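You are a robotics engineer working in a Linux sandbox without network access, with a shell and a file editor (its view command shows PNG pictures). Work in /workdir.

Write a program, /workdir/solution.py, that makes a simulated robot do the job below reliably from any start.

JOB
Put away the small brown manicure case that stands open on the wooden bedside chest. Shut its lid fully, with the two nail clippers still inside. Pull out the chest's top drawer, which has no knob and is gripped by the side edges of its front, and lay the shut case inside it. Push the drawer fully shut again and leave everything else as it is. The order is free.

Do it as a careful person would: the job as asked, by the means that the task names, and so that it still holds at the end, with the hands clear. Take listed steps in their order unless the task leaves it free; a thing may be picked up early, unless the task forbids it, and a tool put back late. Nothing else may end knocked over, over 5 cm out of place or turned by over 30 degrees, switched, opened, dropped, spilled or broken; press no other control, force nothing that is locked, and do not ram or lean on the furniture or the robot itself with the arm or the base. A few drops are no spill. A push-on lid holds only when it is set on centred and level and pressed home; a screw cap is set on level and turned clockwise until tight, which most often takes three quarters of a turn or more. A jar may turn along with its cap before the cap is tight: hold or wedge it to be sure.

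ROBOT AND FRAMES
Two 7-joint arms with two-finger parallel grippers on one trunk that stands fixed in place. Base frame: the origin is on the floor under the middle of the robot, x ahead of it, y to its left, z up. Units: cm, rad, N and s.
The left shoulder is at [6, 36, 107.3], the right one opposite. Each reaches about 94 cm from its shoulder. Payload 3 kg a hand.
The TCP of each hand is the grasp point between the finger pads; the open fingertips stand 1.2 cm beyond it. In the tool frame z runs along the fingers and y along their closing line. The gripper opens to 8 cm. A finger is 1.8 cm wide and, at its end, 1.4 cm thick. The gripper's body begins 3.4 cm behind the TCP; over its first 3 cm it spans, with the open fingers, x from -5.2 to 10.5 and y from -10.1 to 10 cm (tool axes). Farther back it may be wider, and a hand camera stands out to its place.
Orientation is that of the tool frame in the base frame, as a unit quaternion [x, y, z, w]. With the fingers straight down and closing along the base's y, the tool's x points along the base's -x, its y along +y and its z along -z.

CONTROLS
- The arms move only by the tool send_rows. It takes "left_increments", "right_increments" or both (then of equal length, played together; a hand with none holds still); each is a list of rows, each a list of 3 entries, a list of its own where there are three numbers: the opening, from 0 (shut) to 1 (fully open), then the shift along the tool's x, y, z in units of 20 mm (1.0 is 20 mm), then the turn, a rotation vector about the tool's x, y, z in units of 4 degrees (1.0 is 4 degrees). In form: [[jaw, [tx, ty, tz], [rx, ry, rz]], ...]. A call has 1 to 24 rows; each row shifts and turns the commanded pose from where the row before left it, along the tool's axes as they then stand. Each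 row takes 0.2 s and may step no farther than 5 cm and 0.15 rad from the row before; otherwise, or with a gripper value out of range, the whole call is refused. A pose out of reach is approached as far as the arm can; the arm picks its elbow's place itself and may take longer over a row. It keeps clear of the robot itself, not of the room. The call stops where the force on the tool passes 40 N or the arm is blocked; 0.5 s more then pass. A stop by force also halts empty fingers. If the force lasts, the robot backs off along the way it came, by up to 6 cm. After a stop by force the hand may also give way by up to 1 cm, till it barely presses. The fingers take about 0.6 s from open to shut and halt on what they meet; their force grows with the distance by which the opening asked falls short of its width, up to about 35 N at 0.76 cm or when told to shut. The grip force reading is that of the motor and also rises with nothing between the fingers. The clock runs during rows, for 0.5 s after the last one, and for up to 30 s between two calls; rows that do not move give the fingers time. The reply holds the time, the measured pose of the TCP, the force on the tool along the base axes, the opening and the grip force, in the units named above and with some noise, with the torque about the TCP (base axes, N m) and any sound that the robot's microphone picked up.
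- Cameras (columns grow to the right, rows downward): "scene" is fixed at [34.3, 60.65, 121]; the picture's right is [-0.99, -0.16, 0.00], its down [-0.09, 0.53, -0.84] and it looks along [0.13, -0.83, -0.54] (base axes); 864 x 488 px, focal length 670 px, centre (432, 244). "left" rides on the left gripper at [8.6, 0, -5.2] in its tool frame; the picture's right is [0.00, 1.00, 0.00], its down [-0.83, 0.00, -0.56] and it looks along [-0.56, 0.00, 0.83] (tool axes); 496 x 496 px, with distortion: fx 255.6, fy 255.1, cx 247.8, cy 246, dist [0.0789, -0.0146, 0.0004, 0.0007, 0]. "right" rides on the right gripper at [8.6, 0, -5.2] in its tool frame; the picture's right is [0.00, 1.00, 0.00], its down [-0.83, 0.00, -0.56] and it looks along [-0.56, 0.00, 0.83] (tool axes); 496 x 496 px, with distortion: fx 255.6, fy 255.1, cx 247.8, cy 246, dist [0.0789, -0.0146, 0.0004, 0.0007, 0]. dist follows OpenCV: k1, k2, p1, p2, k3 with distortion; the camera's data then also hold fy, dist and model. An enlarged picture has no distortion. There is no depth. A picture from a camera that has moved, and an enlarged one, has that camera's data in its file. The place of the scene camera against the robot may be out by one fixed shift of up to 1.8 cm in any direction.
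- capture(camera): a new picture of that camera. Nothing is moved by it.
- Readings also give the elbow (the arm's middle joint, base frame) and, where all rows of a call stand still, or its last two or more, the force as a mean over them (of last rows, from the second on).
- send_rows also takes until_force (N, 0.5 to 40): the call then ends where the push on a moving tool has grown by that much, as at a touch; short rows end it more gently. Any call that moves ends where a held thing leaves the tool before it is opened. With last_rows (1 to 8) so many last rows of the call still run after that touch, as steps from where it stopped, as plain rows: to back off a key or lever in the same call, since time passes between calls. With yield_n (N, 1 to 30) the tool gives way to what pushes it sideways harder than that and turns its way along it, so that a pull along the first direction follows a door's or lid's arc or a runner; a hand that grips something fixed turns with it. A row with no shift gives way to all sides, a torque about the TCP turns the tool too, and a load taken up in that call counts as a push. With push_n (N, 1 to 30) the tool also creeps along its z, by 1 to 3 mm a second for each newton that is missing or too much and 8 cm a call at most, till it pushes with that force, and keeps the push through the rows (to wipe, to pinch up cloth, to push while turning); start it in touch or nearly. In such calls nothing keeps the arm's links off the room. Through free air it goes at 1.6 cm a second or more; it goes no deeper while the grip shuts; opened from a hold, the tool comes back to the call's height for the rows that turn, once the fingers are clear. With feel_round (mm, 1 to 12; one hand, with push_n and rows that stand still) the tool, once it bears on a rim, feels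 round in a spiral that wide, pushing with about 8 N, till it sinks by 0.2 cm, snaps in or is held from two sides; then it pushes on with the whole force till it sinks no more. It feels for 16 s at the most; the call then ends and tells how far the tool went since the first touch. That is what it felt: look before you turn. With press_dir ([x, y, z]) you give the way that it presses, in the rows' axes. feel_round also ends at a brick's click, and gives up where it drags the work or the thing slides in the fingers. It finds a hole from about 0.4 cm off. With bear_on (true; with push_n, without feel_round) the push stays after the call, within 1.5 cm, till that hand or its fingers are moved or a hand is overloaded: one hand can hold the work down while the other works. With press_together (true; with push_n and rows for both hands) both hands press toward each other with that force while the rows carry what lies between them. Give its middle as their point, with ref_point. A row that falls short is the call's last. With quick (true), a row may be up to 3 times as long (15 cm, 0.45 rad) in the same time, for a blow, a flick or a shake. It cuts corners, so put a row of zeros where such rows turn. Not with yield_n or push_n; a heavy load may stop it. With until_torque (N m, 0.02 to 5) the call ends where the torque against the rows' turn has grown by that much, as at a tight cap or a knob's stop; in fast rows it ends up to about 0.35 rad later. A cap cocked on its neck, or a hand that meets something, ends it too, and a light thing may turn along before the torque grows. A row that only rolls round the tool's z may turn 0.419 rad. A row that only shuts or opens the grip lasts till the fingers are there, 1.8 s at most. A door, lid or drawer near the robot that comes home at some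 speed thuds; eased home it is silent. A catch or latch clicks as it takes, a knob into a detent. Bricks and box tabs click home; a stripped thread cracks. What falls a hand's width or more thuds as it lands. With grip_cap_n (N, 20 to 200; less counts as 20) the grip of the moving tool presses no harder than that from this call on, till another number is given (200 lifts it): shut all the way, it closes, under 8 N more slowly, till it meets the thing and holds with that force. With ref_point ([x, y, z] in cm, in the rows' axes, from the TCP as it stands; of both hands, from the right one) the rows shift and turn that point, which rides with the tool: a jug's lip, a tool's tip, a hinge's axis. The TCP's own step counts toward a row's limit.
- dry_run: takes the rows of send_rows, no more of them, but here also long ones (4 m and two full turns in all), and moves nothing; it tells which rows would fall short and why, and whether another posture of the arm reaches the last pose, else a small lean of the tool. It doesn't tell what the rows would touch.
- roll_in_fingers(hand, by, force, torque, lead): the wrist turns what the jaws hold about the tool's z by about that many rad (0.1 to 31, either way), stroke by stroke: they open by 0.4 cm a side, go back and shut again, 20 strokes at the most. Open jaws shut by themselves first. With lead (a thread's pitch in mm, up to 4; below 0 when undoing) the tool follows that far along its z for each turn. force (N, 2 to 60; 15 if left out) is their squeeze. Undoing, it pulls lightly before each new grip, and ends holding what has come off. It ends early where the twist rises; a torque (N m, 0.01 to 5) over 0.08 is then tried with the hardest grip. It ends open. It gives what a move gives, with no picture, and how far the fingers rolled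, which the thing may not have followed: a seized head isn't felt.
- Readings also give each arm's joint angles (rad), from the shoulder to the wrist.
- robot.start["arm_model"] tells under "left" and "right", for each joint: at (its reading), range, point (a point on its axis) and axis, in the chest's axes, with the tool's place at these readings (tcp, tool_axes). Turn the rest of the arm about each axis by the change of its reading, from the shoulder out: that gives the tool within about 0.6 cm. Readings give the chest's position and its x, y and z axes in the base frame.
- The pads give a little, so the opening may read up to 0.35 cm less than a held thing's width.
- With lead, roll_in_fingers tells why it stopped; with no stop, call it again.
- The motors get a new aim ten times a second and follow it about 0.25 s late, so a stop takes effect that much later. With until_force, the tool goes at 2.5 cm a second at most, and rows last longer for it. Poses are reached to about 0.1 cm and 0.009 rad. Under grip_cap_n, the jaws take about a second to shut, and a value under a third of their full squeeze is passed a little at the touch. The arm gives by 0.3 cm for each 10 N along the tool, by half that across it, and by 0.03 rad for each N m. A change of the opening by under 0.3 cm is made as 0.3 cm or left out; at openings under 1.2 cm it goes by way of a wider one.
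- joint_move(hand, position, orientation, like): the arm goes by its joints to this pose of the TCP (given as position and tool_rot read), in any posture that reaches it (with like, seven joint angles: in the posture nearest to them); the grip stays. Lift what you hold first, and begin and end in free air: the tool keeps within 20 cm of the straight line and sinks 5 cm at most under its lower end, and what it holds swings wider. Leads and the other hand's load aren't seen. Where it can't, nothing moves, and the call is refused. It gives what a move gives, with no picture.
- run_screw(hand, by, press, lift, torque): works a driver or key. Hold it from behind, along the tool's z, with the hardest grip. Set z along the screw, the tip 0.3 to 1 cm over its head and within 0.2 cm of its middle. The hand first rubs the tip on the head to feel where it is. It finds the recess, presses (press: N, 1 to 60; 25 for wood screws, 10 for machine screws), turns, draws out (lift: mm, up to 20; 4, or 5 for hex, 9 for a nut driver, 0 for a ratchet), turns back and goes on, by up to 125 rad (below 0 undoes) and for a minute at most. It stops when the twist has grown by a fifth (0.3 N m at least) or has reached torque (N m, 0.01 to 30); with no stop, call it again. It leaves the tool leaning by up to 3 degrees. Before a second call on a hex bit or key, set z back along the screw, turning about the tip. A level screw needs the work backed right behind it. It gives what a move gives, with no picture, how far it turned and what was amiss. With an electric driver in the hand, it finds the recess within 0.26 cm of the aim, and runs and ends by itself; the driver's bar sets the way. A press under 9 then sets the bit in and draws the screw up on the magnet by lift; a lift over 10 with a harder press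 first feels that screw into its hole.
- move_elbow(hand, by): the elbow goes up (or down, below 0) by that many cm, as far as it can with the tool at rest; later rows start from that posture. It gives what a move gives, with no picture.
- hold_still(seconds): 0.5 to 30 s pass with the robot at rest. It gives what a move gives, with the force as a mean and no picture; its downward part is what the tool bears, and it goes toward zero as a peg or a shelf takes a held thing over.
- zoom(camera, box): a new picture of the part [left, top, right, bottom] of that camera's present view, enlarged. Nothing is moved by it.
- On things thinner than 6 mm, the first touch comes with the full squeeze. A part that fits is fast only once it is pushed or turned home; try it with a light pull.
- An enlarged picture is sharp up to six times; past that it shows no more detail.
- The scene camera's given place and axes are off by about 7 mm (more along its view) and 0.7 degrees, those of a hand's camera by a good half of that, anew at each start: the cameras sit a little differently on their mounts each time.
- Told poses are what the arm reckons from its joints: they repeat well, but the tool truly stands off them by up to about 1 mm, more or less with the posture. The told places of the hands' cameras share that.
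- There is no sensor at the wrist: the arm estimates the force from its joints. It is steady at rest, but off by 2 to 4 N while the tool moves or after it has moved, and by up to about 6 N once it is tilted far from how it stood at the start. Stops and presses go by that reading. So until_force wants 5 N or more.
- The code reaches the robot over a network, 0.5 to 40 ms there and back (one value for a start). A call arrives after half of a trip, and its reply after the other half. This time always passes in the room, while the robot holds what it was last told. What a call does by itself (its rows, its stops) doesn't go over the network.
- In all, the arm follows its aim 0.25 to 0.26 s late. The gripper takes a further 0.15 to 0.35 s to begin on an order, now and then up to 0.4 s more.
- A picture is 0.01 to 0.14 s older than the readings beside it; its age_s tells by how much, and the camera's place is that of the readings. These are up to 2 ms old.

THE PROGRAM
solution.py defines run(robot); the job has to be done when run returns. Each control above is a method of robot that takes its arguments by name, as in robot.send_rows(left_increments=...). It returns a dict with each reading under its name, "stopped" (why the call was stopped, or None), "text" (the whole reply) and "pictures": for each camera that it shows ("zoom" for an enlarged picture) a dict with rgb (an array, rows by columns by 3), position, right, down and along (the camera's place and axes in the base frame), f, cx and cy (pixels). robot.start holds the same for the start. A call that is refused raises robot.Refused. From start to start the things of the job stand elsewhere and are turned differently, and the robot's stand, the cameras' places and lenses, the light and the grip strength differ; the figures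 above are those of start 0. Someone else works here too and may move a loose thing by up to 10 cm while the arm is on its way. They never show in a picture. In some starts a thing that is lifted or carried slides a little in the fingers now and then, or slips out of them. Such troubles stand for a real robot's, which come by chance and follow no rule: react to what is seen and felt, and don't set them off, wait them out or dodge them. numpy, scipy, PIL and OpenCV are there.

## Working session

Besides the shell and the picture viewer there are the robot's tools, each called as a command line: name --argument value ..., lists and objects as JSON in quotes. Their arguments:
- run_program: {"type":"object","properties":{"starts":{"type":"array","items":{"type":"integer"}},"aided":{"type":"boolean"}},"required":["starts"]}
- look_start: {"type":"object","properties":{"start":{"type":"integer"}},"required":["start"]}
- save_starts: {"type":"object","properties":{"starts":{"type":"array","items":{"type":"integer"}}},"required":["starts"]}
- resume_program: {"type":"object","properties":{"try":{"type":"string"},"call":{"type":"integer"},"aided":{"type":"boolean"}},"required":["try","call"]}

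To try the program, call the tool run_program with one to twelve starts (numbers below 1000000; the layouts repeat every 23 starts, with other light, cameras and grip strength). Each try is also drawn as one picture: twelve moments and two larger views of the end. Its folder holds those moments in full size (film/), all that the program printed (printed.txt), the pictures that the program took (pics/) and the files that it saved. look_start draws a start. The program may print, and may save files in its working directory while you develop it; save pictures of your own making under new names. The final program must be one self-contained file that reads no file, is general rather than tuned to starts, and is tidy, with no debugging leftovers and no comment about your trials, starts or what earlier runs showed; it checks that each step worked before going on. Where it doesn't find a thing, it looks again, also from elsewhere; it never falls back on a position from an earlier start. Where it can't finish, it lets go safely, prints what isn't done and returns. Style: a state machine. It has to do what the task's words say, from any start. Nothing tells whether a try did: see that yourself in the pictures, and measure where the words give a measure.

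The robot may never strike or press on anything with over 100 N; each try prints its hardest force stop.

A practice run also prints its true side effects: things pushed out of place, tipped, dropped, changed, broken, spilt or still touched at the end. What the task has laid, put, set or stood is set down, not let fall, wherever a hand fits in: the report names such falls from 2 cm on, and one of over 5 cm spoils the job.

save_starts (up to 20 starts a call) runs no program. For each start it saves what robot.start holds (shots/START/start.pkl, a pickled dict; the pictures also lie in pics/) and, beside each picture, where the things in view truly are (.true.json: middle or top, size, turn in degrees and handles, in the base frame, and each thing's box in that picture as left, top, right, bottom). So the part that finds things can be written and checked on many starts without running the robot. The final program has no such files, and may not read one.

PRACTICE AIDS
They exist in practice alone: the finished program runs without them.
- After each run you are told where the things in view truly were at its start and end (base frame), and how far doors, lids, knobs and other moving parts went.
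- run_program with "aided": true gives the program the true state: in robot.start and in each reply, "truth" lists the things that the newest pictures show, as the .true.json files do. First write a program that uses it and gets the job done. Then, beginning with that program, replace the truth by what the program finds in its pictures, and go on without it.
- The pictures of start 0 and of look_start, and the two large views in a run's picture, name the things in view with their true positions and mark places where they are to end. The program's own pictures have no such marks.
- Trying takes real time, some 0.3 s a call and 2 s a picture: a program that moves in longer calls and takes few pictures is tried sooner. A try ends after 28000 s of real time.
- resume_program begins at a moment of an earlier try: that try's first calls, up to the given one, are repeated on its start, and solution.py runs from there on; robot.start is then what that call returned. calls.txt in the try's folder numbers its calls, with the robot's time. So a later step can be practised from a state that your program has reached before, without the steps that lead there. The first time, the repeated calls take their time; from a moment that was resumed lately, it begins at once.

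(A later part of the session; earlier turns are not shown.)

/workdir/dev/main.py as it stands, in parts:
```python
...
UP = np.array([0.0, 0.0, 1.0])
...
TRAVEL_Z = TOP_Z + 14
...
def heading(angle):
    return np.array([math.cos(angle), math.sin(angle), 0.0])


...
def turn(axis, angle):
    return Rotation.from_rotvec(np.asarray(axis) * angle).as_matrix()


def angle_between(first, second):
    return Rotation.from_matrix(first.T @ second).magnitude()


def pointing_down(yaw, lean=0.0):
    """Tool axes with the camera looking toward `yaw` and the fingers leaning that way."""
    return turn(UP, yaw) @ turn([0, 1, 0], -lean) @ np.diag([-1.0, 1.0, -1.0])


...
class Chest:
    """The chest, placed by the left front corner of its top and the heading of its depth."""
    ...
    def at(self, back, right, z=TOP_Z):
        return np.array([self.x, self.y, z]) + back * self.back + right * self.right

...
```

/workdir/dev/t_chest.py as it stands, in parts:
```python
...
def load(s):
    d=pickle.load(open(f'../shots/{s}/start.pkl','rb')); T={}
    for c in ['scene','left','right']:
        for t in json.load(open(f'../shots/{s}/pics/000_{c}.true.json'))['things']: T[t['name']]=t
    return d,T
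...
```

```bash
cd /workdir/runs; for s in 5 7 8; do echo == $s; sed -n '/STATE open_drawer/,$p' 009_start$s/log.txt | cut -c1-330 | head -32; done
```

```text
== 5
STATE open_drawer
21 dry_run left hand would fall short: row 5, 6 (row 5: joint 5, 7 at its end (1 is at the shoulder); short by 3.4 cm and 0.017 rad; no clear posture reaches the last pose from here; it does with the tool turned by [-0.14, 0.14, -0.175] rad about the base axes)
22 dry_run every row is in reach
23 t 42.3 left 16  [52.71, 35.26, 54.51] F [0.2, 2.8, 0.9] o 7.99 q [-1.03  1.59  0.5   2.07 -0.7  -0.42 -1.15] el [ 25.  61. 100.] 
24 capture left
  CHEST n=1 54.04 30.39 45.29 {3, 4} ERR back -0.18 right -0.74 yaw 0.29
25 t 44.3 left 7  [53.05, 33.01, 54.48] F [-0.1, 1.9, -0.3] o 2.77 q [-0.98  1.6   0.51  2.08 -0.62 -0.47 -1.19] el [27. 60. 99.] 
26 t 49.2 left 22 {'until_force': 7} [54.88, 31.11, 54.51] F [-0.6, 2.3, 1.6] o 2.77 q [-0.9   1.61  0.53  2.04 -0.57 -0.47 -1.17] el [29. 58. 99.] ['stopped in row 22 (left hand): the force on the tool changed by as much as was asked; the commanded pose now l']
27 t 49.9 left 1  [54.69, 31.33, 54.5] F [0.8, 0.2, 0.5] o 2.77 q [-0.91  1.61  0.53  2.04 -0.58 -0.47 -1.17] el [28. 58. 99.] 
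28 t 51.0 left 1  [54.69, 31.33, 54.5] F [0.5, 0.3, 0.9] o 1.69 q [-0.91  1.61  0.53  2.04 -0.58 -0.47 -1.17] el [28. 58. 99.] 
29 t 52.6 left 5  [53.71, 30.35, 54.51] F [4.0, 3.7, 0.7] o 1.69 q [-0.89  1.6   0.52  2.06 -0.56 -0.52 -1.17] el [29. 58. 99.] 
30 t 54.3 left 8  [50.48, 27.13, 54.51] F [4.3, 2.4, -0.8] o 1.69 q [-1.    1.72  0.64  2.18 -0.23 -0.58 -1.64] el [27. 59. 96.] 
31 t 55.6 left 1  [50.48, 27.13, 54.51] F [0.4, 0.7, -0.8] o 2.8 q [-1.    1.72  0.64  2.18 -0.23 -0.58 -1.63] el [27. 59. 96.] 
32 t 57.1 left 5  [47.1, 30.1, 54.49] F [1.0, 0.7, 0.4] o 2.8 q [-1.13  1.7   0.57  2.26 -0.33 -0.56 -1.64] el [23. 62. 97.] 
  EXC Setback('the left arm stopped: it fell short')
STATE inspect
33 t 58.6 left 19  [47.17, 30.15, 59.76] F [0.9, 1.2, 0.5] o 7.99 q [-1.21  1.61  0.69  2.42 -0.07 -0.57 -1.85] el [ 22.  63. 100.] 
  EXC Setback('the left arm stopped: it fell short')
STATE inspect
34 t 59.3 left 17  [47.14, 30.03, 61.28] F [-0.3, 1.7, 1.2] o 7.99 q [-1.21  1.58  0.71  2.46 -0.06 -0.58 -1.84] el [ 22.  64. 101.] 
  EXC Setback('the left arm stopped: it fell short')
STATE inspect
35 t 60.0 left 17  [47.11, 29.99, 63.4] F [0.6, 3.3, 1.4] o 7.99 q [-1.2   1.51  0.71  2.51 -0.09 -0.58 -1.77] el [ 22.  64. 103.] 
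  EXC Setback('the left arm stopped: it fell short')
STATE inspect
36 t 61.3 left 16  [47.64, 29.78, 73.16] F [-0.7, 1.5, -0.2] o 7.99 q [-1.22  1.23  0.89  2.71  0.06 -0.57 -1.63] el [ 23.  63. 113.] 
  EXC Setback('the left arm stopped: it fell short')
STATE inspect
37 t 62.2 left 14  [48.1, 29.45, 73.32] F [1.0, 0.8, -0.7] o 7.99 q [-1.2   1.22  0.9   2.7   0.09 -0.57 -1.61] el [ 23.  63. 113.] 
  EXC Setback('the left arm stopped: it fell short')
STATE inspect
38 t 63.1 left 13  [48.68, 29.19, 73.43] F [1.0, 1.9, 0.9] o 7.99 q [-1.15  1.19  0.89  2.68  0.07 -0.57 -1.52] el [ 25.  62. 114.] 
== 7
STATE open_drawer
21 dry_run right hand would fall short: row 5 (row 5: joint 2 at its end (1 is at the shoulder); short by 0.7 cm and 0.0 rad; another posture of the arm reaches the last pose)
22 dry_run every row is in reach
23 t 44.8 right 24  [72.35, -12.39, 66.95] F [-1.3, 0.7, 0.4] o 8.0 q [ 0.42  1.29  0.07  1.06 -0.73  1.13 -0.83] el [ 36. -22. 108.] 
24 t 46.1 right 4  [72.21, -12.46, 57.41] F [-0.1, 0.2, -1.0] o 8.0 q [ 0.46  1.73  0.05  0.49 -0.67  1.22 -0.92] el [ 33. -22.  94.] 
  EXC Setback('the right arm stopped: it fell short')
STATE inspect
25 t 50.3 right 17  [80.96, -41.5, 73.09] F [0.1, 0.7, 0.3] o 8.0 q [-0.17  1.15  0.15  1.15 -0.18  0.86 -0.52] el [ 38. -40. 113.] 
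26 capture right
27 t 53.4 right 13  [81.02, -41.45, 73.12] F [-0.8, 0.7, -0.4] o 8.0 q [-0.03  1.14 -0.06  1.16  0.07  0.85  0.56] el [ 38. -38. 113.] 
28 capture right
  CASE n=2 80.83 -41.47 yaw 248.4 lid 2.3 z 59.1 iou 0.971 ERR -0.07 -0.07 yaw 0.4 lid 1.3 (0.3s)
STATE open_drawer
29 dry_run right hand would fall short: row 5 (row 5: joint 2 at its end (1 is at the shoulder); short by 0.9 cm and 0.0 rad; another posture of the arm reaches the last pose)
30 dry_run every row is in reach
31 t 59.1 right 24  [72.49, -12.38, 66.98] F [0.6, 0.5, -0.6] o 8.0 q [ 0.44  1.29  0.04  1.05 -0.69  1.12 -0.84] el [ 35. -22. 108.] 
32 t 60.6 right 4  [72.35, -12.44, 57.51] F [-0.1, 2.0, -1.3] o 8.0 q [ 0.51  1.72 -0.09  0.52 -0.51  1.19 -0.95] el [ 33. -22.  94.] 
  EXC Setback('the right arm stopped: it fell short')
STATE inspect
33 t 64.8 right 18  [80.82, -41.51, 73.08] F [0.1, 0.2, -0.6] o 8.0 q [-0.09  1.13  0.02  1.17 -0.02  0.84 -0.59] el [ 38. -39. 113.] 
34 capture right
35 t 67.8 right 12  [80.85, -41.51, 73.13] F [0.4, 0.5, -0.4] o 8.0 q [ 0.05  1.14 -0.18  1.17  0.22  0.85  0.5 ] el [ 38. -36. 113.] 
36 capture right
  CASE n=2 80.83 -41.49 yaw 247.8 lid 0.0 z 59.1 iou 0.971 ERR -0.07 -0.09 yaw -0.2 lid -1.0 (0.3s)
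STATE open_drawer
37 dry_run right hand would fall short: row 5 (row 5: joint 2 at its end (1 is at the shoulder); short by 0.9 cm and 0.0 rad; another posture of the arm reaches the last pose)
38 dry_run every row is in reach
39 t 73.4 right 24  [72.38, -12.41, 66.99] F [-0.5, -0.4, -0.6] o 8.0 q [ 0.51  1.29 -0.06  1.06 -0.59  1.1  -0.88] el [ 35. -21. 108.] 
40 t 75.0 right 4  [72.27, -12.54, 57.4] F [-0.5, 0.1, -0.1] o 8.0 q [ 0.5   1.74 -0.07  0.48 -0.53  1.21 -0.95] el [ 33. -22.  94.] 
  EXC Setback('the right arm stopped: it fell short')
STATE inspect
41 t 79.4 right 18  [80.84, -41.57, 72.98] F [-1.0, -0.8, -0.2] o 8.0 q [-0.14  1.14  0.1   1.16 -0.12  0.85 -0.55] el [ 38. -40. 113.] 
== 8
STATE open_drawer
21 dry_run left hand would fall short: row 5, 6 (row 5: joint 5, 7 at its end (1 is at the shoulder); short by 13.9 cm and 0.017 rad; no clear posture reaches the last pose from here; it does with the tool turned by [-0.279, 0.279, -0.332] rad about the base axes)
22 dry_run left hand would fall short: row 5, 6 (row 5: joint 5, 7 at its end (1 is at the shoulder); short by 10.7 cm and 0.017 rad; no clear posture reaches the last pose from here; it does with the tool turned by [-0.262, 0.262, -0.367] rad about the base axes)
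23 dry_run left hand would fall short: row 5, 6 (row 5: joint 5 at its end (1 is at the shoulder); short by 15.6 cm and 0.0 rad; no clear posture reaches the last pose from here; it does with the tool turned by [-0.157, 0.157, -0.157] rad about the base axes)
24 dry_run left hand would fall short: row 5, 6 (row 5: joint 2, 5 at its end (1 is at the shoulder); short by 13.1 cm and 0.017 rad; no clear posture reaches the last pose from here; it does with the tool turned by [-0.157, 0.157, -0.14] rad about the base axes)
25 dry_run left hand would fall short: row 5, 6 (row 5: joint 5, 7 at its end (1 is at the shoulder); short by 7.4 cm and 0.017 rad; no clear posture reaches the last pose from here; it does with the tool turned by [-0.244, 0.244, -0.401] rad about the base axes)
26 dry_run left hand would fall short: row 5, 6 (row 5: joint 5 at its end (1 is at the shoulder); short by 21.2 cm and 0.0 rad; no clear posture reaches the last pose from here; it does with the tool turned by [-0.314, 0.244, -0.332] rad about the base axes)
27 dry_run left hand would fall short: row 5, 6 (row 5: joint 5, 7 at its end (1 is at the shoulder); short by 16.4 cm and 0.017 rad; no clear posture reaches the last pose from here; it does with the tool turned by [-0.297, 0.227, -0.367] rad about the base axes)
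28 dry_run left hand would fall short: row 5, 6 (row 5: joint 5 at its end (1 is at the shoulder); short by 20.8 cm and 0.017 rad; no clear posture reaches the last pose from here; it does with the tool turned by [-0.349, 0.262, -0.297] rad about the base axes)
29 dry_run left hand would fall short: row 5, 6 (row 5: joint 2, 5 at its end (1 is at the shoulder); short by 17.4 cm and 0.017 rad; no clear posture reaches the last pose from here; it does with the tool turned by [-0.017, 0.244, -0.087] rad about the base axes)
30 dry_run left hand would fall short: row 5, 6 (row 5: joint 5, 7 at its end (1 is at the shoulder); short by 13.2 cm and 0.017 rad; no clear posture reaches the last pose from here; it does with the tool turned by [0.035, 0.436, -0.279] rad about the base axes)
31 dry_run left hand would fall short: row 4, 5, 6 (row 4: joint 5 at its end (1 is at the shoulder); short by 3.7 cm and 0.0 rad; no clear posture reaches the last pose from here; it does with the tool turned by [-0.07, 0.454, -0.244] rad about the base axes)
32 dry_run left hand would fall short: row 5, 6 (row 5: joint 5, 7 at its end (1 is at the shoulder); short by 24.0 cm and 0.017 rad; no clear posture reaches the last pose from here; it does with the tool turned by [-0.052, 0.454, -0.262] rad about the base axes)
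33 dry_run left hand would fall short: row 3, 4, 5, 6 (row 3: joint 5 at its end (1 is at the shoulder); short by 2.3 cm and 0.0 rad; no clear posture reaches the last pose from here; it does with the tool turned by [-0.384, 0.192, -0.297] rad about the base axes)
34 dry_run left hand would fall short: row 5, 6 (row 5: joint 2, 5 at its end (1 is at the shoulder); short by 20.7 cm and 0.017 rad; no clear posture reaches the last pose from here; it does with the tool turned by [-0.052, 0.244, -0.087] rad about the base axes)
35 dry_run left hand would fall short: row 5, 6 (row 5: joint 5, 7 at its end (1 is at the shoulder); short by 20.7 cm and 0.017 rad; no clear posture reaches the last pose from here)
  EXC Setback("no arm reaches the drawer's edge")
STATE inspect
36 t 42.4 left 13  [68.4, 8.09, 73.1] F [0.7, 0.9, -0.5] o 8.01 q [ 0.43  0.92 -0.02  1.59  0.03  0.63  0.58] el [ 33.  23. 120.] 
37 capture left
38 t 45.6 left 13  [68.4, 8.06, 73.09] F [0.7, 0.7, 0.5] o 8.01 q [ 0.24  0.94  0.21  1.58 -0.27  0.65 -0.45] el [ 35.  27. 120.] 
39 capture left
  CASE n=2 68.47 8.06 yaw 138.9 lid 0.6 z 59.1 iou 0.983 ERR 0.07 -0.04 yaw -0.1 lid -0.4 (0.3s)
STATE open_drawer
40 dry_run left hand would fall short: row 5, 6 (row 5: joint 5, 7 at its end (1 is at the shoulder); short by 13.9 cm and 0.017 rad; no clear posture reaches the last pose from here; it does with the tool turned by [-0.279, 0.279, -0.332] rad about the base axes)
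41 dry_run left hand would fall short: row 5, 6 (row 5: joint 5, 7 at its end (1 is at the shoulder); short by 10.7 cm and 0.017 rad; no clear posture reaches the last pose from here; it does with the tool turned by [-0.262, 0.262, -0.367] rad about the base axes)
42 dry_run left hand would fall short: row 5, 6 (row 5: joint 5 at its end (1 is at the shoulder); short by 15.6 cm and 0.0 rad; no clear posture reaches the last pose from here; it does with the tool turned by [-0.157, 0.157, -0.157] rad about the base axes)
43 dry_run left hand would fall short: row 5, 6 (row 5: joint 2, 5 at its end (1 is at the shoulder); short by 13.1 cm and 0.017 rad; no clear posture reaches the last pose from here; it does with the tool turned by [-0.157, 0.157, -0.14] rad about the base axes)
44 dry_run left hand would fall short: row 5, 6 (row 5: joint 5, 7 at its end (1 is at the shoulder); short by 7.4 cm and 0.017 rad; no clear posture reaches the last pose from here; it does with the tool turned by [-0.244, 0.244, -0.401] rad about the base axes)
45 dry_run left hand would fall short: row 5, 6 (row 5: joint 5 at its end (1 is at the shoulder); short by 21.2 cm and 0.0 rad; no clear posture reaches the last pose from here; it does with the tool turned by [-0.314, 0.244, -0.332] rad about the base axes)
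46 dry_run left hand would fall short: row 5, 6 (row 5: joint 5, 7 at its end (1 is at the shoulder); short by 16.4 cm and 0.017 rad; no clear posture reaches the last pose from here; it does with the tool turned by [-0.297, 0.227, -0.367] rad about the base axes)
47 dry_run left hand would fall short: row 5, 6 (row 5: joint 5 at its end (1 is at the shoulder); short by 21.4 cm and 0.0 rad; no clear posture reaches the last pose from here; it does with the tool turned by [-0.349, 0.262, -0.297] rad about the base axes)
```

View /workdir/runs/009_start5/film.png

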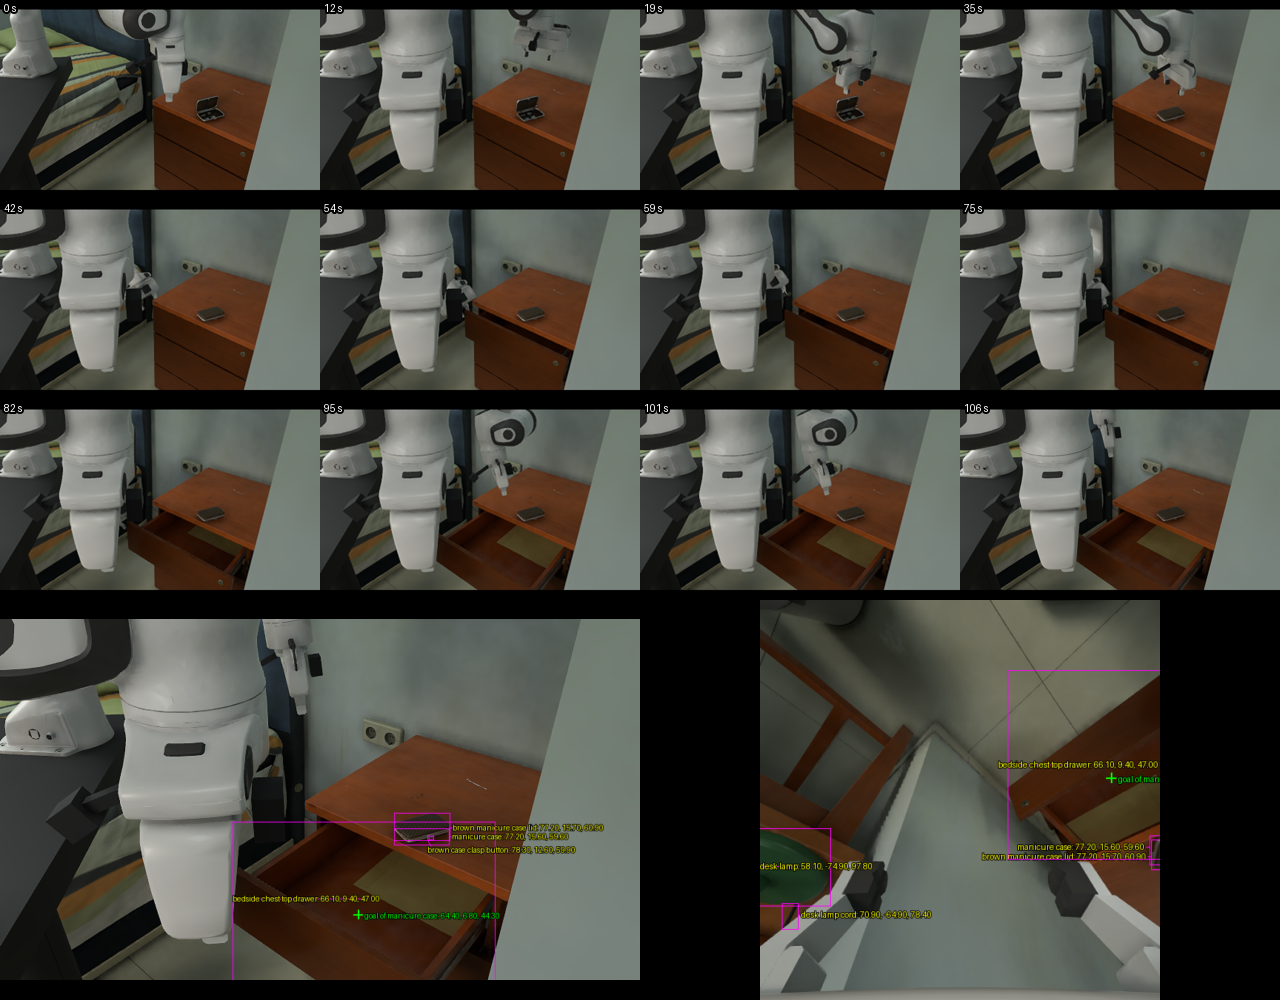

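```bash
cd /workdir/dev; python - <<'E'
import pickle,numpy as np
st=pickle.load(open('../shots/0/start.pkl','rb'))
for h in ('left','right'):
    print(h)
    for k,v in st['arm_model'][h].items(): print(k,v)
E
cat geo.py | head -60; sed -n '/STATE open_drawer/,$p' ../runs/009_start5/log.txt | cut -c1-200 | sed -n 32,90p | grep -v -e EXC -e STATE
```

```text
left
at [0.39898, 0.42132, 0.08203, 2.02144, -0.05219, 0.7004, 0.51295]
range [[-2.86234, 2.86234], [-1.72788, 1.72788], [-2.86234, 2.86234], [0.10472, 3.03687], [-2.86234, 2.86234], [-0.57596, 3.12414], [-3.64774, 2.07694]]
point [[6.0, 36.0, 0.0], [6.0, 36.0, 0.0], [17.91, 30.98, 28.84], [24.56, 27.44, 25.48], [51.82, 12.55, 1.44], [51.82, 12.55, 1.44], [59.49, 8.22, -9.26]]
axis [[0.0, 0.0, -1.0], [0.3885, 0.9214, 0.0], [-0.3768, 0.1589, -0.9126], [0.4562, 0.8893, -0.0335], [-0.5616, 0.3169, 0.7643], [0.4916, 0.8708, 0.0001], [-0.0004, 0.0001, 1.0]]
slides [False, False, False, False, False, False, False]
tcp [59.49, 8.22, -19.26]
tool_axes [[-1.0, 0.0009, -0.0004], [0.0009, 1.0, -0.0001], [0.0004, -0.0001, -1.0]]
right
at [-0.11414, 0.15691, -0.05219, 2.45969, 0.01449, 0.52552, -0.17802]
range [[-2.86234, 2.86234], [-1.72788, 1.72788], [-2.86234, 2.86234], [0.10472, 3.03687], [-2.86234, 2.86234], [-0.57596, 3.12414], [-3.64774, 2.07694]]
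point [[6.0, -36.0, 0.0], [6.0, -36.0, 0.0], [10.91, -36.56, 31.21], [18.94, -37.92, 29.92], [44.93, -42.51, 0.84], [44.93, -42.51, 0.84], [53.59, -44.08, -9.86]]
axis [[0.0, 0.0, 1.0], [0.1139, 0.9935, 0.0], [0.1553, -0.0178, 0.9877], [0.165, 0.9863, -0.0082], [0.4934, -0.0897, -0.8652], [0.1774, 0.9841, -0.0009], [-0.0004, -0.0008, -1.0]]
slides [False, False, False, False, False, False, False]
tcp [53.59, -44.08, -19.86]
tool_axes [[-1.0, 0.0004, 0.0004], [0.0004, 1.0, -0.0008], [-0.0004, -0.0008, -1.0]]
import numpy as np, cv2, pickle
def ray(p,uv):
    uv=np.asarray(uv,float).reshape(-1,2)
    if 'dist' in p:
        K=np.array([[p['f'],0,p['cx']],[0,p['fy'],p['cy']],[0,0,1]]); n=cv2.undistortPoints(uv[:,None],K,np.asarray(p['dist']))[:,0]
    else: n=(uv-[p['cx'],p['cy']])/p['f']
    d=n[:,:1]*p['right']+n[:,1:]*p['down']+p['along']; return d/np.linalg.norm(d,axis=1)[:,None]
def tri(obs):
    A=np.zeros((3,3));b=np.zeros(3)
    for p,uv in obs:
        d=ray(p,uv)[0];M=np.eye(3)-np.outer(d,d);A+=M;b+=M@p['position']
    return np.linalg.solve(A,b)
def onplane(p,uv,ax,val):
    d=ray(p,uv);o=np.asarray(p['position']);return o+d*((val-o[ax])/d[:,ax])[:,None]
def proj(p,X):
    X=np.asarray(X,float).reshape(-1,3)-p['position'];c=X@np.array([p['right'],p['down'],p['along']]).T
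    x,y=c[:,0]/c[:,2],c[:,1]/c[:,2]
    if 'dist' in p:
        k1,k2,p1,p2,k3=p['dist'];r=x*x+y*y;g=1+k1*r+k2*r*r+k3*r**3
        x,y=x*g+2*p1*x*y+p2*(r+2*x*x),y*g+p1*(r+2*y*y)+2*p2*x*y
    return np.column_stack([x*p['f']+p['cx'],y*p.get('fy',p['f'])+p['cy']])
38 t 63.1 left 13  [48.68, 29.19, 73.43] F [1.0, 1.9, 0.9] o 7.99 q [-1.15  1.19  0.89  2.68  0.07 -0.57 -1.52] el [ 25.  62. 114.] 
39 t 64.0 left 13  [49.45, 28.73, 73.52] F [1.6, 1.6, 1.2] o 7.99 q [-1.1   1.15  0.89  2.67  0.09 -0.57 -1.45] el [ 26.  61. 115.] 
40 t 67.2 left 13  [77.05, 15.56, 73.15] F [1.3, -0.1, 2.4] o 7.99 q [ 0.6   1.16 -0.45  1.23  0.55  0.87  0.35] el [ 34.  21. 113.] 
41 capture left
42 t 70.4 left 13  [77.07, 15.63, 73.16] F [-0.4, -0.1, 2.8] o 7.99 q [ 0.47  1.11 -0.27  1.25  0.32  0.81 -0.75] el [ 35.  23. 114.] 
43 capture left
  CASE n=2 77.11 15.74 yaw 289.2 lid 0.0 z 59.1 iou 0.972 ERR -0.09 0.14 yaw 0.2 lid -1.0 (0.3s)
44 t 75.1 left 17  [47.36, 30.3, 54.42] F [0.8, 2.8, 2.6] o 7.99 q [ 0.2   1.11 -0.15  2.17  2.46  0.98 -3.12] el [ 38.  31. 114.] 
45 t 77.4 left 9 {'until_force': 10} [50.49, 27.21, 54.46] F [0.2, 2.2, 2.1] o 7.99 q [ 0.24  1.11 -0.13  2.09  2.49  0.9  -3.07] el [ 37.  30. 114.] 
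46 t 79.0 left 1  [50.48, 27.2, 54.46] F [0.0, 1.9, 1.9] o 1.69 q [ 0.24  1.11 -0.13  2.09  2.49  0.9  -3.07] el [ 37.  30. 114.] 
47 t 80.1 left 3  [48.7, 25.4, 54.44] F [4.2, 4.7, 0.4] o 1.69 q [ 0.26  1.11 -0.1   2.13  2.55  0.91 -3.11] el [ 37.  29. 114.] 
48 t 82.4 left 9  [42.61, 19.3, 54.44] F [2.6, 7.3, 0.4] o 1.69 q [ 0.33  1.09 -0.01  2.24  2.75  0.96 -3.23] el [ 36.  26. 115.] 
49 t 84.7 left 9  [36.61, 13.3, 54.46] F [1.0, 5.2, 3.4] o 1.69 q [ 0.02  1.18  0.3   2.29  2.87  0.94 -3.65] el [ 38.  33. 112.] 
50 t 86.2 left 1  [36.6, 13.3, 54.46] F [-0.7, 2.4, 0.4] o 2.79 q [ 0.02  1.18  0.3   2.29  2.87  0.94 -3.65] el [ 38.  33. 112.] 
51 t 87.7 left 5  [33.24, 16.2, 54.37] F [0.6, 1.8, 0.3] o 2.79 q [ 0.1   1.16  0.21  2.39  2.84  1.07 -3.56] el [ 38.  31. 113.] 
52 t 89.0 left 20  [33.24, 16.41, 64.7] F [0.0, 0.0, 0.1] o 7.97 q [-0.12  0.85  0.38  2.63  2.86  0.94 -3.65] el [ 35.  36. 122.] 
53 t 90.0 left 17  [33.32, 16.64, 68.37] F [-0.2, 0.8, 1.2] o 7.97 q [-0.22  0.74  0.47  2.7   2.86  0.88 -3.64] el [ 33.  38. 126.] 
54 t 90.9 left 16  [33.33, 16.87, 71.86] F [0.8, 1.2, 0.8] o 7.97 q [-0.36  0.64  0.59  2.77  2.86  0.8  -3.64] el [ 30.  40. 129.] 
55 t 95.2 left 15  [64.53, 16.07, 73.14] F [0.7, 0.0, 1.4] o 7.97 q [ 0.21  1.06  0.22  1.28  2.84 -0.58 -2.59] el [ 36.  28. 116.] 
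56 t 96.1 left 6  [64.63, 16.16, 73.06] F [0.5, 0.3, 1.7] o 7.97 q [ 0.2   1.07  0.22  1.28  2.84 -0.57 -2.59] el [ 37.  28. 116.] 
57 t 97.0 left 6  [64.83, 16.16, 73.06] F [0.5, 0.8, 1.8] o 7.97 q [ 0.2   1.08  0.23  1.26  2.84 -0.58 -2.6 ] el [ 37.  28. 115.] 
58 t 97.9 left 6  [64.92, 16.24, 73.03] F [0.2, 0.4, 1.0] o 7.97 q [ 0.2   1.07  0.22  1.27  2.84 -0.56 -2.58] el [ 37.  28. 115.] 
59 t 98.8 left 6  [65.0, 16.24, 73.08] F [0.1, 1.0, 0.5] o 7.97 q [ 0.2   1.07  0.22  1.26  2.84 -0.57 -2.57] el [ 37.  28. 115.] 
60 t 99.8 left 6  [65.18, 16.27, 73.1] F [0.2, 0.4, 0.9] o 7.97 q [ 0.2   1.07  0.21  1.26  2.84 -0.57 -2.57] el [ 37.  28. 115.] 
61 t 100.7 left 6  [65.31, 16.28, 73.11] F [0.2, 0.2, 0.6] o 7.97 q [ 0.2   1.08  0.22  1.25  2.84 -0.58 -2.57] el [ 37.  28. 115.] 
62 t 101.6 left 6  [65.41, 16.3, 73.01] F [0.3, 0.2, 0.9] o 7.97 q [ 0.21  1.09  0.21  1.24  2.84 -0.58 -2.56] el [ 37.  28. 115.] 
63 t 102.5 left 6  [65.5, 16.38, 73.11] F [-0.3, 0.2, 1.2] o 7.97 q [ 0.21  1.08  0.21  1.25  2.83 -0.57 -2.56] el [ 37.  28. 115.] 
64 t 103.4 left 6  [65.66, 16.36, 73.04] F [-0.5, -0.3, 1.3] o 7.97 q [ 0.21  1.08  0.21  1.24  2.84 -0.57 -2.55] el [ 37.  28. 115.] 
```

```bash
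cd /workdir/dev; cat > kin.py <<'E'
from main import *
import pickle,re
np.set_printoptions(precision=2,suppress=True,linewidth=200)
st=pickle.load(open('../shots/0/start.pkl','rb'))
class Kin:
    def __init__(s,name):
        m=st['arm_model'][name]; s.at=np.array(m['at']); s.lo,s.hi=np.array(m['range']).T
        s.pts=np.array(m['point'])+st['chest position']; s.ax=np.array(m['axis']); s.ax/=np.linalg.norm(s.ax,axis=1)[:,None]
        s.tcp=np.array(m['tcp'])+st['chest position']; s.R=Rotation.from_matrix(np.array(m['tool_axes']).T).as_matrix()
    def fk(s,q):
        Rs=Rotation.from_rotvec(s.ax*(q-s.at)[:,None]).as_matrix()
        R=np.eye(3); t=np.zeros(3); P=[];A=[]
        for i in range(7):
            P.append(R@s.pts[i]+t); A.append(R@s.ax[i]); t=t+R@(s.pts[i]-Rs[i]@s.pts[i]); R=R@Rs[i]
        p=R@s.tcp+t; P=np.array(P);A=np.array(A)
        return p,R@s.R,np.vstack([np.cross(A,p-P).T,A.T*30]),P
    def ik(s,q,pose,it=6,W=np.ones(7),clip=True):
        for _ in range(it):
            p,R,J,_P=s.fk(q); e=np.r_[pose[0]-p,30*Rotation.from_matrix(pose[1]@R.T).as_rotvec()]
            if np.linalg.norm(e)<0.01: break
            w=W.copy()
            for k in range(3):
                d=w*(J.T@np.linalg.solve((J*w)@J.T+0.05*np.eye(6),e))
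                bad=clip&(((q<=s.lo+1e-6)&(d<0))|((q>=s.hi-1e-6)&(d>0)))
                if not bad.any(): break
                w[bad]=0
            d*=min(1,0.3/max(abs(d).max(),1e-9))
            q=np.clip(q+d,s.lo,s.hi) if clip else q+d
        return q,np.linalg.norm(e)
    def follow(s,q,poses,**k):
        p,R,*_=s.fk(q); out=[]
        for g,G in poses:
            sp=Rotation.from_matrix(R.T@G).as_rotvec(); n=max(1,math.ceil(max(np.linalg.norm(g-p)/2,np.linalg.norm(sp)/.1)))
            for i in range(1,n+1):
                q,e=s.ik(q,(p+(g-p)*i/n,R@turn(sp,i/n)),**k); out.append((q,e))
            p,R=g,G
        return out
    def margin(s,q): return np.minimum(q-s.lo,s.hi-q)
K={n:Kin(n) for n in ('left','right')}
def calls(run):
    out=[]
    for l in open(run+'/log.txt'):
        m=re.match(r'(\d+) t \S+ (left|right) (\d+) .*q \[(.*?)\]',l)
        if m: out.append((int(m[1]),m[2],np.array(m[4].split(),float)))
    return out
if __name__=='__main__':
    for run in ('009_start0','009_start5'):
        last={}
        for n,h,q in calls('../runs/'+run):
            if h in last:
                k=K[h]; p,R,*_=k.fk(q); p0,R0,*_=k.fk(last[h])
                o=k.follow(last[h],[(p0+UP*max(0,min(TRAVEL_Z-p0[2],99*(np.linalg.norm(p-p0)>20))),R0),(p+UP*max(0,min(TRAVEL_Z-p[2],99*(np.linalg.norm(p-p0)>20))),R),(p,R)])
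                if abs(q-last[h]).max()>0.15: print(n,h,q,o[-1][0]-q,'%.2f'%o[-1][1])
            last[h]=q
E
python kin.py
```

```text
4 right [-0.12  0.76  0.31  1.63 -0.3   0.8  -1.03] [-0.01  0.    0.01 -0.   -0.01  0.    0.  ] 0.01
6 right [-0.01  0.89  0.15  1.67 -0.21  0.6  -0.47] [-0.  0.  0. -0. -0.  0.  0.] 0.00
8 right [ 0.2   0.88 -0.07  1.67  0.1   0.59  0.54] [-0. -0.  0.  0. -0. -0.  0.] 0.00
10 right [ 0.1   0.88  0.03  1.66 -0.06  0.6   0.04] [-0. -0.  0. -0. -0.  0.  0.] 0.01
13 right [ 0.11  1.07  0.03  1.55 -0.06  0.52  0.05] [ 0. -0. -0.  0.  0. -0. -0.] 0.00
17 right [-0.01  0.89  0.15  1.67 -0.21  0.59 -0.47] [-0.    0.    0.   -0.   -0.01  0.    0.  ] 0.00
19 right [ 0.2   0.88 -0.07  1.67  0.1   0.59  0.54] [ 0.  0. -0. -0.  0.  0. -0.] 0.00
22 right [ 0.07 -0.24 -0.08  2.78 -0.02  0.59  0.02] [-0.  0.  0.  0.  0. -0. -0.] 0.00
25 left [ 0.19  1.4   0.34  1.36  1.    0.41 -2.3 ] [ 0.02 -0.   -0.02 -0.    0.03  0.01 -0.01] 0.00
32 left [ 0.07  1.41  0.62  1.62  1.17  0.09 -2.59] [ 0.01 -0.01 -0.01 -0.    0.03  0.01 -0.01] 0.00
33 left [-0.27  1.73  0.97  1.83  1.   -0.36 -2.84] [ 0.   -0.   -0.    0.   -0.01  0.    0.01] 0.00
34 left [-0.28  1.73  0.81  2.13  0.28 -0.52 -2.13] [ 0.   -0.   -0.    0.   -0.01  0.    0.01] 0.00
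36 left [-0.36  1.66  0.7   2.23  0.1  -0.49 -2.  ] [-0.04  0.04  0.05 -0.01  0.13 -0.01 -0.17] 0.00
37 left [-1.14 -0.59  1.24  2.72  0.81  0.82 -0.58] [-0.05 -0.08  0.05 -0.01  0.08  0.06 -0.05] 0.00
38 right [ 0.09  0.88  0.06  1.67 -0.07  0.59 -0.56] [ 0.01 -0.   -0.01  0.    0.01 -0.   -0.01] 0.00
41 right [ 0.3   0.89 -0.17  1.67  0.23  0.61  0.47] [ 0.01  0.   -0.01 -0.    0.01  0.   -0.  ] 0.00
43 right [ 0.1   0.94  0.02  1.7  -0.04  0.5  -0.38] [ 0.   -0.   -0.    0.    0.01 -0.   -0.  ] 0.00
49 right [ 0.27  0.82  0.02  2.38  0.21 -0.07  0.08] [-0.   -0.   -0.    0.   -0.04 -0.    0.03] 0.00
50 right [ 0.24  1.27  0.03  2.03  0.19 -0.17  0.08] [ 0.  0.  0. -0.  0.  0. -0.] 0.00
54 right [ 0.13  0.53  0.06  2.46 -0.15  0.16 -0.5 ] [ 0.01 -0.   -0.    0.    0.01 -0.   -0.01] 0.00
57 right [ 0.38  0.52 -0.09  2.47  0.32  0.16  0.37] [ 0.    0.   -0.   -0.    0.01  0.   -0.  ] 0.01
59 right [ 0.3  -0.25 -0.32  2.77 -0.13  0.61  0.1 ] [ 0.01 -0.   -0.01 -0.   -0.    0.    0.  ] 0.00
60 left [-0.36  1.66  0.71  2.23  0.12 -0.49 -2.01] [-0.02  0.02  0.02 -0.    0.05 -0.   -0.06] 0.00
63 left [-0.08  1.56  0.68  1.53  0.17  0.11 -1.8 ] [ 0.02 -0.02 -0.01 -0.    0.1   0.01 -0.07] 0.00
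67 left [-0.41 -0.25  0.43  2.77  0.19  0.61 -0.15] [ 0.02  0.   -0.02  0.   -0.01 -0.    0.01] 0.00
4 left [ 0.33  0.93 -0.21  1.3   0.2   0.94  1.1 ] [ 0.01  0.   -0.01 -0.    0.01  0.   -0.  ] 0.01
6 left [ 0.32  1.09 -0.06  1.25  0.07  0.81  0.56] [ 0.  0. -0. -0.  0.  0. -0.] 0.00
8 left [ 0.17  1.1   0.15  1.25 -0.18  0.81 -0.51] [-0.  0.  0. -0. -0.  0.  0.] 0.00
10 left [ 0.25  1.02  0.03  1.44 -0.05  0.5   0.04] [-0.  0.  0. -0. -0.  0.  0.] 0.00
12 left [ 0.16  1.    0.04  1.59 -0.05  0.38 -0.05] [-0.  0.  0. -0. -0.  0.  0.] 0.00
13 left [ 0.25  1.22  0.02  1.31 -0.05  0.44  0.03] [ 0. -0. -0.  0.  0. -0. -0.] 0.00
17 left [ 0.34  1.09 -0.08  1.25  0.1   0.8   0.55] [ 0.    0.   -0.   -0.    0.01  0.   -0.  ] 0.00
19 left [ 0.18  1.1   0.13  1.25 -0.16  0.81 -0.52] [ 0. -0. -0.  0.  0. -0. -0.] 0.01
23 left [-1.03  1.59  0.5   2.07 -0.7  -0.42 -1.15] [-0.02  0.01  0.02  0.01  0.05  0.01 -0.07] 0.00
30 left [-1.    1.72  0.64  2.18 -0.23 -0.58 -1.64] [-0.01  0.01  0.01  0.    0.02  0.   -0.03] 0.03
33 left [-1.21  1.61  0.69  2.42 -0.07 -0.57 -1.85] [ 0.05 -0.04 -0.04 -0.   -0.11 -0.01  0.14] 0.00
36 left [-1.22  1.23  0.89  2.71  0.06 -0.57 -1.63] [-0.01  0.01  0.01 -0.    0.03 -0.   -0.03] 0.00
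40 left [ 0.6   1.16 -0.45  1.23  0.55  0.87  0.35] [ 0.04  0.02 -0.07 -0.01  0.08  0.02 -0.03] 0.00
42 left [ 0.47  1.11 -0.27  1.25  0.32  0.81 -0.75] [-0. -0.  0.  0. -0. -0.  0.] 0.01
44 left [ 0.2   1.11 -0.15  2.17  2.46  0.98 -3.12] [-1.35  0.62  0.76  0.09 -2.7  -1.53  1.36] 0.00
48 left [ 0.33  1.09 -0.01  2.24  2.75  0.96 -3.23] [ 0. -0. -0.  0.  0.  0.  0.] 0.00
49 left [ 0.02  1.18  0.3   2.29  2.87  0.94 -3.65] [-0.    0.   -0.   -0.   -0.01 -0.    0.  ] 0.12
52 left [-0.12  0.85  0.38  2.63  2.86  0.94 -3.65] [ 0.03 -0.01 -0.02  0.    0.    0.01  0.02] 0.00
55 left [ 0.21  1.06  0.22  1.28  2.84 -0.58 -2.59] [ 0.01 -0.   -0.02  0.    0.02  0.   -0.01] 0.04
66 left [-0.09  0.56  0.34  1.93  2.85 -0.57 -2.68] [ 0.01 -0.   -0.01 -0.    0.01  0.   -0.01] 0.00
```

```bash
cd /workdir/dev; nproc; cat > k2.py <<'E'
from kin import *
from multiprocessing import Pool
LAY={'0':(60.8,-2.5,0),'1':(60.8,7.5,0),'2':(65.8,-2.5,0),'6':(60.8,2.5,0),'7':(70.8,-17.5,0),'5':(55.4,30.7,45),'8':(48.3,23.6,45)}
def chest(l):
    x,y,a=LAY[l]; a=math.radians(a); p=np.array([x,y,0])-heading(a)*1.0-0.6*heading(a-math.pi/2); return Chest(p[0],p[1],a)
def axes_for(c,lean,tilt,flip):
    A=turn(c.right,-tilt)@pointing_down(c.yaw-math.pi/2,lean)
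    return A@turn(UP,math.pi) if flip else A
def parked(n):
    k=K[n]; return k.ik(np.array([0,-.24,0,2.77,0,.6,0]),(k.pts[0]+[38,0,-15],pointing_down(0)),it=30)[0]
def evalp(a):
    l,n,flip,l0,l1,tilt,z=a; c=chest(l); k=K[n]; q=parked(n); p0,R0,*_=k.fk(q)
    A0=axes_for(c,math.radians(l0),math.radians(tilt),flip); A1=axes_for(c,math.radians(l1),math.radians(tilt),flip)
    e=c.at(1,0,z); b=e-4*c.right; ov=b*[1,1,0]+UP*73
    poses=[(ov,A0),(b,A0),(e,A0),(e-5*c.back,A0),(e-12*c.back,A1),(e-26*c.back,A1),(e-26*c.back-4*c.right,A1),(ov-26*c.back,A1)]
    if angle_between(R0,A0)>2.2:
        m=(p0+ov)/2; d=m-k.pts[0]; poses.insert(0,(m,pointing_down(math.atan2(d[1],d[0]))))
    o=k.follow(q,poses,clip=False); Q=np.array([x[0] for x in o]); err=max(x[1] for x in o)
    M=k.margin(Q); sv=min(np.linalg.svd(k.fk(q)[2])[1][-1] for q in Q)
    return a,(M.min() if err<0.1 else -9),M.min(0).argmin()+1,sv,abs(np.diff(Q,axis=0)).max(),Q[-10]
if __name__=='__main__':
  with Pool() as P:
    for l in LAY:
        C=[(l,n,f,l0,l1,t,55.3) for n in ('left','right') for f in (0,1) for l0 in (20,25,30,40,50) for l1 in {l0,0} for t in (0,10) if (n=='left' or LAY[l][2]==0)]
        r=P.map(evalp,C); print('==',l)
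        for l0 in (20,25,30,40,50):
            for x in sorted([x for x in r if x[0][3]==l0],key=lambda x:-x[1])[:2]: print(x[0][1:6],'m %.2f j%d sv %.1f dq %.2f'%x[1:5],x[5])
E
time OMP_NUM_THREADS=1 python k2.py
```

```text
2
== 0
('left', 1, 20, 20, 10) m 0.29 j4 sv 6.8 dq 0.09 [ 0.19  1.25  0.55  2.15  0.62 -0.22  1.38]
('left', 0, 20, 0, 10) m 0.28 j4 sv 8.4 dq 0.09 [ 0.72  1.06  0.12  2.12  0.21  0.09 -1.  ]
('left', 1, 25, 25, 10) m 0.29 j6 sv 5.8 dq 0.08 [ 0.02  1.35  0.67  2.14  0.74 -0.29  1.11]
('left', 0, 25, 0, 10) m 0.28 j4 sv 8.0 dq 0.10 [ 0.76  1.06  0.11  2.11  0.35  0.1  -1.11]
('left', 0, 30, 0, 10) m 0.27 j4 sv 7.5 dq 0.11 [ 0.8   1.06  0.09  2.1   0.5   0.11 -1.22]
('left', 0, 30, 0, 0) m 0.27 j4 sv 6.0 dq 0.14 [ 0.92  1.08  0.06  2.13  0.61 -0.09 -1.24]
('left', 1, 40, 0, 0) m 0.28 j7 sv 5.4 dq 0.18 [ 1.02  1.09  0.02  2.06  1.07 -0.02  1.53]
('left', 0, 40, 0, 10) m 0.27 j4 sv 6.9 dq 0.14 [ 0.9   1.06  0.03  2.07  0.76  0.16 -1.41]
('left', 1, 50, 0, 0) m 0.30 j4 sv 5.0 dq 0.19 [ 1.04  1.1   0.    2.05  1.14 -0.    1.48]
('left', 1, 50, 50, 0) m 0.30 j4 sv 6.8 dq 0.10 [ 0.    1.29  0.52  2.01  2.15  0.45 -0.47]
== 1
('left', 1, 20, 0, 10) m 0.30 j4 sv 7.6 dq 0.11 [ 0.58  1.04  0.15  2.27  0.62 -0.04  1.62]
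('left', 1, 20, 20, 10) m 0.29 j6 sv 6.3 dq 0.10 [-0.1   1.26  0.57  2.3   0.66 -0.29  1.1 ]
('left', 1, 25, 0, 10) m 0.30 j4 sv 7.4 dq 0.11 [ 0.61  1.04  0.15  2.26  0.73 -0.03  1.53]
('left', 0, 25, 0, 10) m 0.28 j4 sv 7.9 dq 0.13 [ 0.57  1.04  0.15  2.28  0.5  -0.05 -1.42]
('left', 1, 30, 0, 10) m 0.31 j4 sv 7.0 dq 0.11 [ 0.63  1.05  0.14  2.24  0.82 -0.01  1.46]
('left', 0, 30, 0, 10) m 0.28 j4 sv 7.5 dq 0.15 [ 0.59  1.04  0.15  2.27  0.66 -0.03 -1.55]
('left', 1, 40, 40, 10) m 0.31 j4 sv 2.5 dq 0.16 [-0.27  1.3   0.6   2.11  1.77  0.12 -0.18]
('left', 1, 40, 0, 10) m 0.31 j4 sv 6.4 dq 0.12 [0.68 1.04 0.12 2.22 0.97 0.02 1.34]
('left', 1, 50, 0, 10) m 0.31 j4 sv 5.9 dq 0.13 [0.73 1.04 0.09 2.2  1.08 0.05 1.26]
('left', 1, 50, 50, 10) m 0.31 j4 sv 8.0 dq 0.08 [-0.16  1.23  0.43  2.15  1.7   0.47 -0.08]
== 2
('left', 0, 20, 0, 0) m 0.25 j2 sv 7.6 dq 0.10 [ 0.8   1.09  0.    2.08  0.06 -0.03 -0.83]
('left', 0, 20, 20, 0) m 0.24 j6 sv 7.6 dq 0.10 [ 0.29  1.22  0.36  2.14  0.05 -0.34 -1.23]
('left', 0, 25, 0, 0) m 0.24 j2 sv 7.1 dq 0.11 [ 0.82  1.09  0.01  2.07  0.22 -0.02 -0.97]
('left', 1, 25, 25, 10) m 0.22 j2 sv 6.7 dq 0.12 [ 0.1   1.27  0.58  2.04  0.75 -0.12  1.16]
('left', 0, 30, 0, 0) m 0.22 j2 sv 6.7 dq 0.11 [ 0.85  1.09  0.01  2.06  0.39 -0.01 -1.11]
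('left', 1, 30, 30, 10) m 0.21 j2 sv 5.8 dq 0.11 [-0.03  1.35  0.68  2.02  0.9  -0.15  0.9 ]
('left', 1, 40, 0, 0) m 0.24 j2 sv 7.2 dq 0.15 [ 0.99  1.11 -0.06  1.99  0.92  0.07  1.62]
('left', 0, 40, 0, 0) m 0.21 j2 sv 6.0 dq 0.14 [ 0.93  1.1  -0.02  2.02  0.73  0.03 -1.38]
('left', 1, 50, 0, 0) m 0.21 j2 sv 6.8 dq 0.15 [ 1.03  1.11 -0.09  1.98  1.01  0.09  1.56]
('left', 1, 50, 50, 0) m 0.21 j2 sv 5.7 dq 0.11 [-0.1   1.36  0.61  1.9   1.95  0.3  -0.36]
== 6
('left', 1, 20, 20, 10) m 0.30 j4 sv 6.5 dq 0.09 [ 0.04  1.26  0.57  2.23  0.64 -0.27  1.24]
('left', 1, 20, 0, 0) m 0.29 j7 sv 5.8 dq 0.14 [ 0.75  1.09  0.15  2.21  0.75 -0.2   1.66]
('left', 1, 25, 0, 0) m 0.29 j4 sv 5.2 dq 0.14 [ 0.75  1.09  0.17  2.18  0.88 -0.2   1.53]
('left', 0, 25, 0, 10) m 0.28 j4 sv 8.0 dq 0.11 [ 0.67  1.05  0.13  2.21  0.43  0.02 -1.26]
('left', 1, 30, 0, 0) m 0.30 j4 sv 4.6 dq 0.14 [ 0.75  1.1   0.19  2.16  1.   -0.2   1.42]
('left', 1, 30, 0, 10) m 0.28 j7 sv 8.0 dq 0.10 [0.77 1.05 0.09 2.17 0.77 0.07 1.61]
('left', 1, 40, 40, 10) m 0.31 j4 sv 3.1 dq 0.23 [-0.2   1.37  0.66  2.01  1.91  0.06 -0.27]
('left', 1, 40, 0, 10) m 0.31 j4 sv 7.4 dq 0.13 [0.83 1.05 0.06 2.15 0.91 0.1  1.51]
('left', 1, 50, 0, 10) m 0.31 j4 sv 7.1 dq 0.13 [0.87 1.05 0.02 2.13 1.01 0.14 1.44]
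('left', 1, 50, 50, 10) m 0.31 j4 sv 6.9 dq 0.09 [-0.11  1.27  0.51  2.08  1.79  0.41 -0.1 ]
== 7
('right', 1, 20, 0, 0) m 0.20 j2 sv 5.4 dq 0.12 [ 0.46  1.09 -0.05  2.1  -0.69 -0.06 -0.44]
('right', 1, 20, 20, 0) m 0.20 j2 sv 5.4 dq 0.12 [ 0.58  1.07 -0.04  1.99 -0.79  0.37 -0.23]
('right', 1, 25, 0, 0) m 0.13 j2 sv 4.0 dq 0.13 [ 0.45  1.09 -0.04  2.09 -0.77 -0.05 -0.38]
('right', 1, 25, 25, 0) m 0.13 j2 sv 4.0 dq 0.13 [ 0.57  1.08  0.    1.95 -0.83  0.51 -0.19]
('right', 1, 30, 0, 0) m -0.00 j2 sv 1.0 dq 0.23 [ 0.42  1.09 -0.03  2.08 -0.87 -0.04 -0.29]
('right', 1, 30, 30, 0) m -0.00 j2 sv 1.0 dq 0.23 [ 0.55  1.1   0.06  1.9  -0.87  0.65 -0.16]
('left', 0, 40, 40, 0) m -9.00 j4 sv 0.4 dq 0.30 [ 1.3   2.56  0.96 -0.76  0.24  0.86 -1.35]
('left', 0, 40, 40, 10) m -9.00 j2 sv 1.0 dq 0.31 [ 0.09  1.58  0.71  1.66 -0.06 -0.03 -1.33]
('left', 0, 50, 0, 0) m -9.00 j4 sv 0.2 dq 0.25 [ 0.91  2.43  0.03 -0.6  -0.02  1.31 -0.68]
('left', 0, 50, 0, 10) m -9.00 j2 sv 0.1 dq 0.35 [ 0.77  1.29  0.12  1.43  0.03  0.54 -0.78]
== 5
('left', 1, 20, 0, 0) m 0.26 j6 sv 2.5 dq 0.16 [ 0.74  1.11  0.03  1.99  2.58 -0.05  0.52]
('left', 1, 20, 20, 10) m 0.13 j5 sv 3.7 dq 0.13 [0.4  1.04 0.13 2.2  2.73 0.4  0.1 ]
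('left', 1, 25, 0, 0) m 0.14 j5 sv 3.8 dq 0.13 [ 0.71  1.11  0.03  1.97  2.71 -0.06  0.36]
('left', 0, 25, 0, 0) m 0.13 j5 sv 2.2 dq 0.38 [ 0.71  1.11  0.03  1.97  2.71 -0.06 -2.78]
('left', 0, 30, 0, 0) m 0.18 j5 sv 3.4 dq 0.40 [ 0.71  1.11  0.03  1.98  2.67 -0.06 -2.73]
('left', 0, 30, 30, 10) m 0.09 j5 sv 4.9 dq 0.32 [ 0.29  1.04  0.16  2.29  2.76  0.64 -3.18]
('left', 0, 40, 0, 0) m 0.22 j4 sv 3.5 dq 0.50 [ 0.74  1.11  0.03  2.    2.57 -0.04 -2.6 ]
('left', 0, 40, 40, 10) m 0.11 j5 sv 4.5 dq 0.41 [ 0.24  1.07  0.15  2.36  2.73  0.89 -3.23]
('left', 0, 50, 0, 0) m 0.21 j4 sv 3.3 dq 0.57 [ 0.77  1.1   0.02  2.02  2.48 -0.03 -2.49]
('left', 1, 50, 50, 10) m 0.15 j5 sv 7.5 dq 0.10 [-0.22  1.23  0.33  2.35  2.57  0.96 -0.42]
== 8
('left', 1, 20, 0, 10) m 0.25 j6 sv 4.3 dq 0.17 [ 0.74  1.1   0.2   2.04  2.4  -0.01  0.78]
('left', 0, 20, 0, 10) m 0.22 j4 sv 4.1 dq 0.28 [ 0.79  1.09  0.18  2.06  2.3   0.02 -2.22]
('left', 1, 25, 0, 10) m 0.25 j4 sv 5.2 dq 0.15 [ 0.7   1.11  0.22  2.01  2.52 -0.03  0.63]
('left', 0, 25, 0, 10) m 0.20 j6 sv 3.5 dq 0.33 [ 0.82  1.08  0.16  2.08  2.26  0.04 -2.15]
('left', 0, 30, 0, 10) m 0.19 j6 sv 2.7 dq 0.39 [ 0.85  1.07  0.14  2.09  2.22  0.06 -2.1 ]
('left', 1, 30, 0, 10) m 0.18 j5 sv 6.1 dq 0.14 [ 0.67  1.12  0.22  1.99  2.62 -0.05  0.5 ]
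('left', 1, 40, 0, 10) m 0.03 j5 sv 6.4 dq 0.14 [ 0.64  1.13  0.22  1.97  2.77 -0.06  0.32]
('left', 0, 40, 0, 10) m -0.03 j6 sv 1.0 dq 0.48 [ 0.14  1.37  0.68  2.26  1.04 -0.6  -1.38]
('left', 0, 50, 0, 0) m -0.01 j5 sv 2.7 dq 0.68 [ 0.97  1.12  0.02  1.96  2.86 -0.07 -2.67]
('left', 1, 50, 0, 10) m -0.06 j5 sv 6.4 dq 0.13 [ 0.62  1.14  0.21  1.96  2.86 -0.07  0.21]
real	0m8.346s
user	0m15.707s
sys	0m0.068s
```

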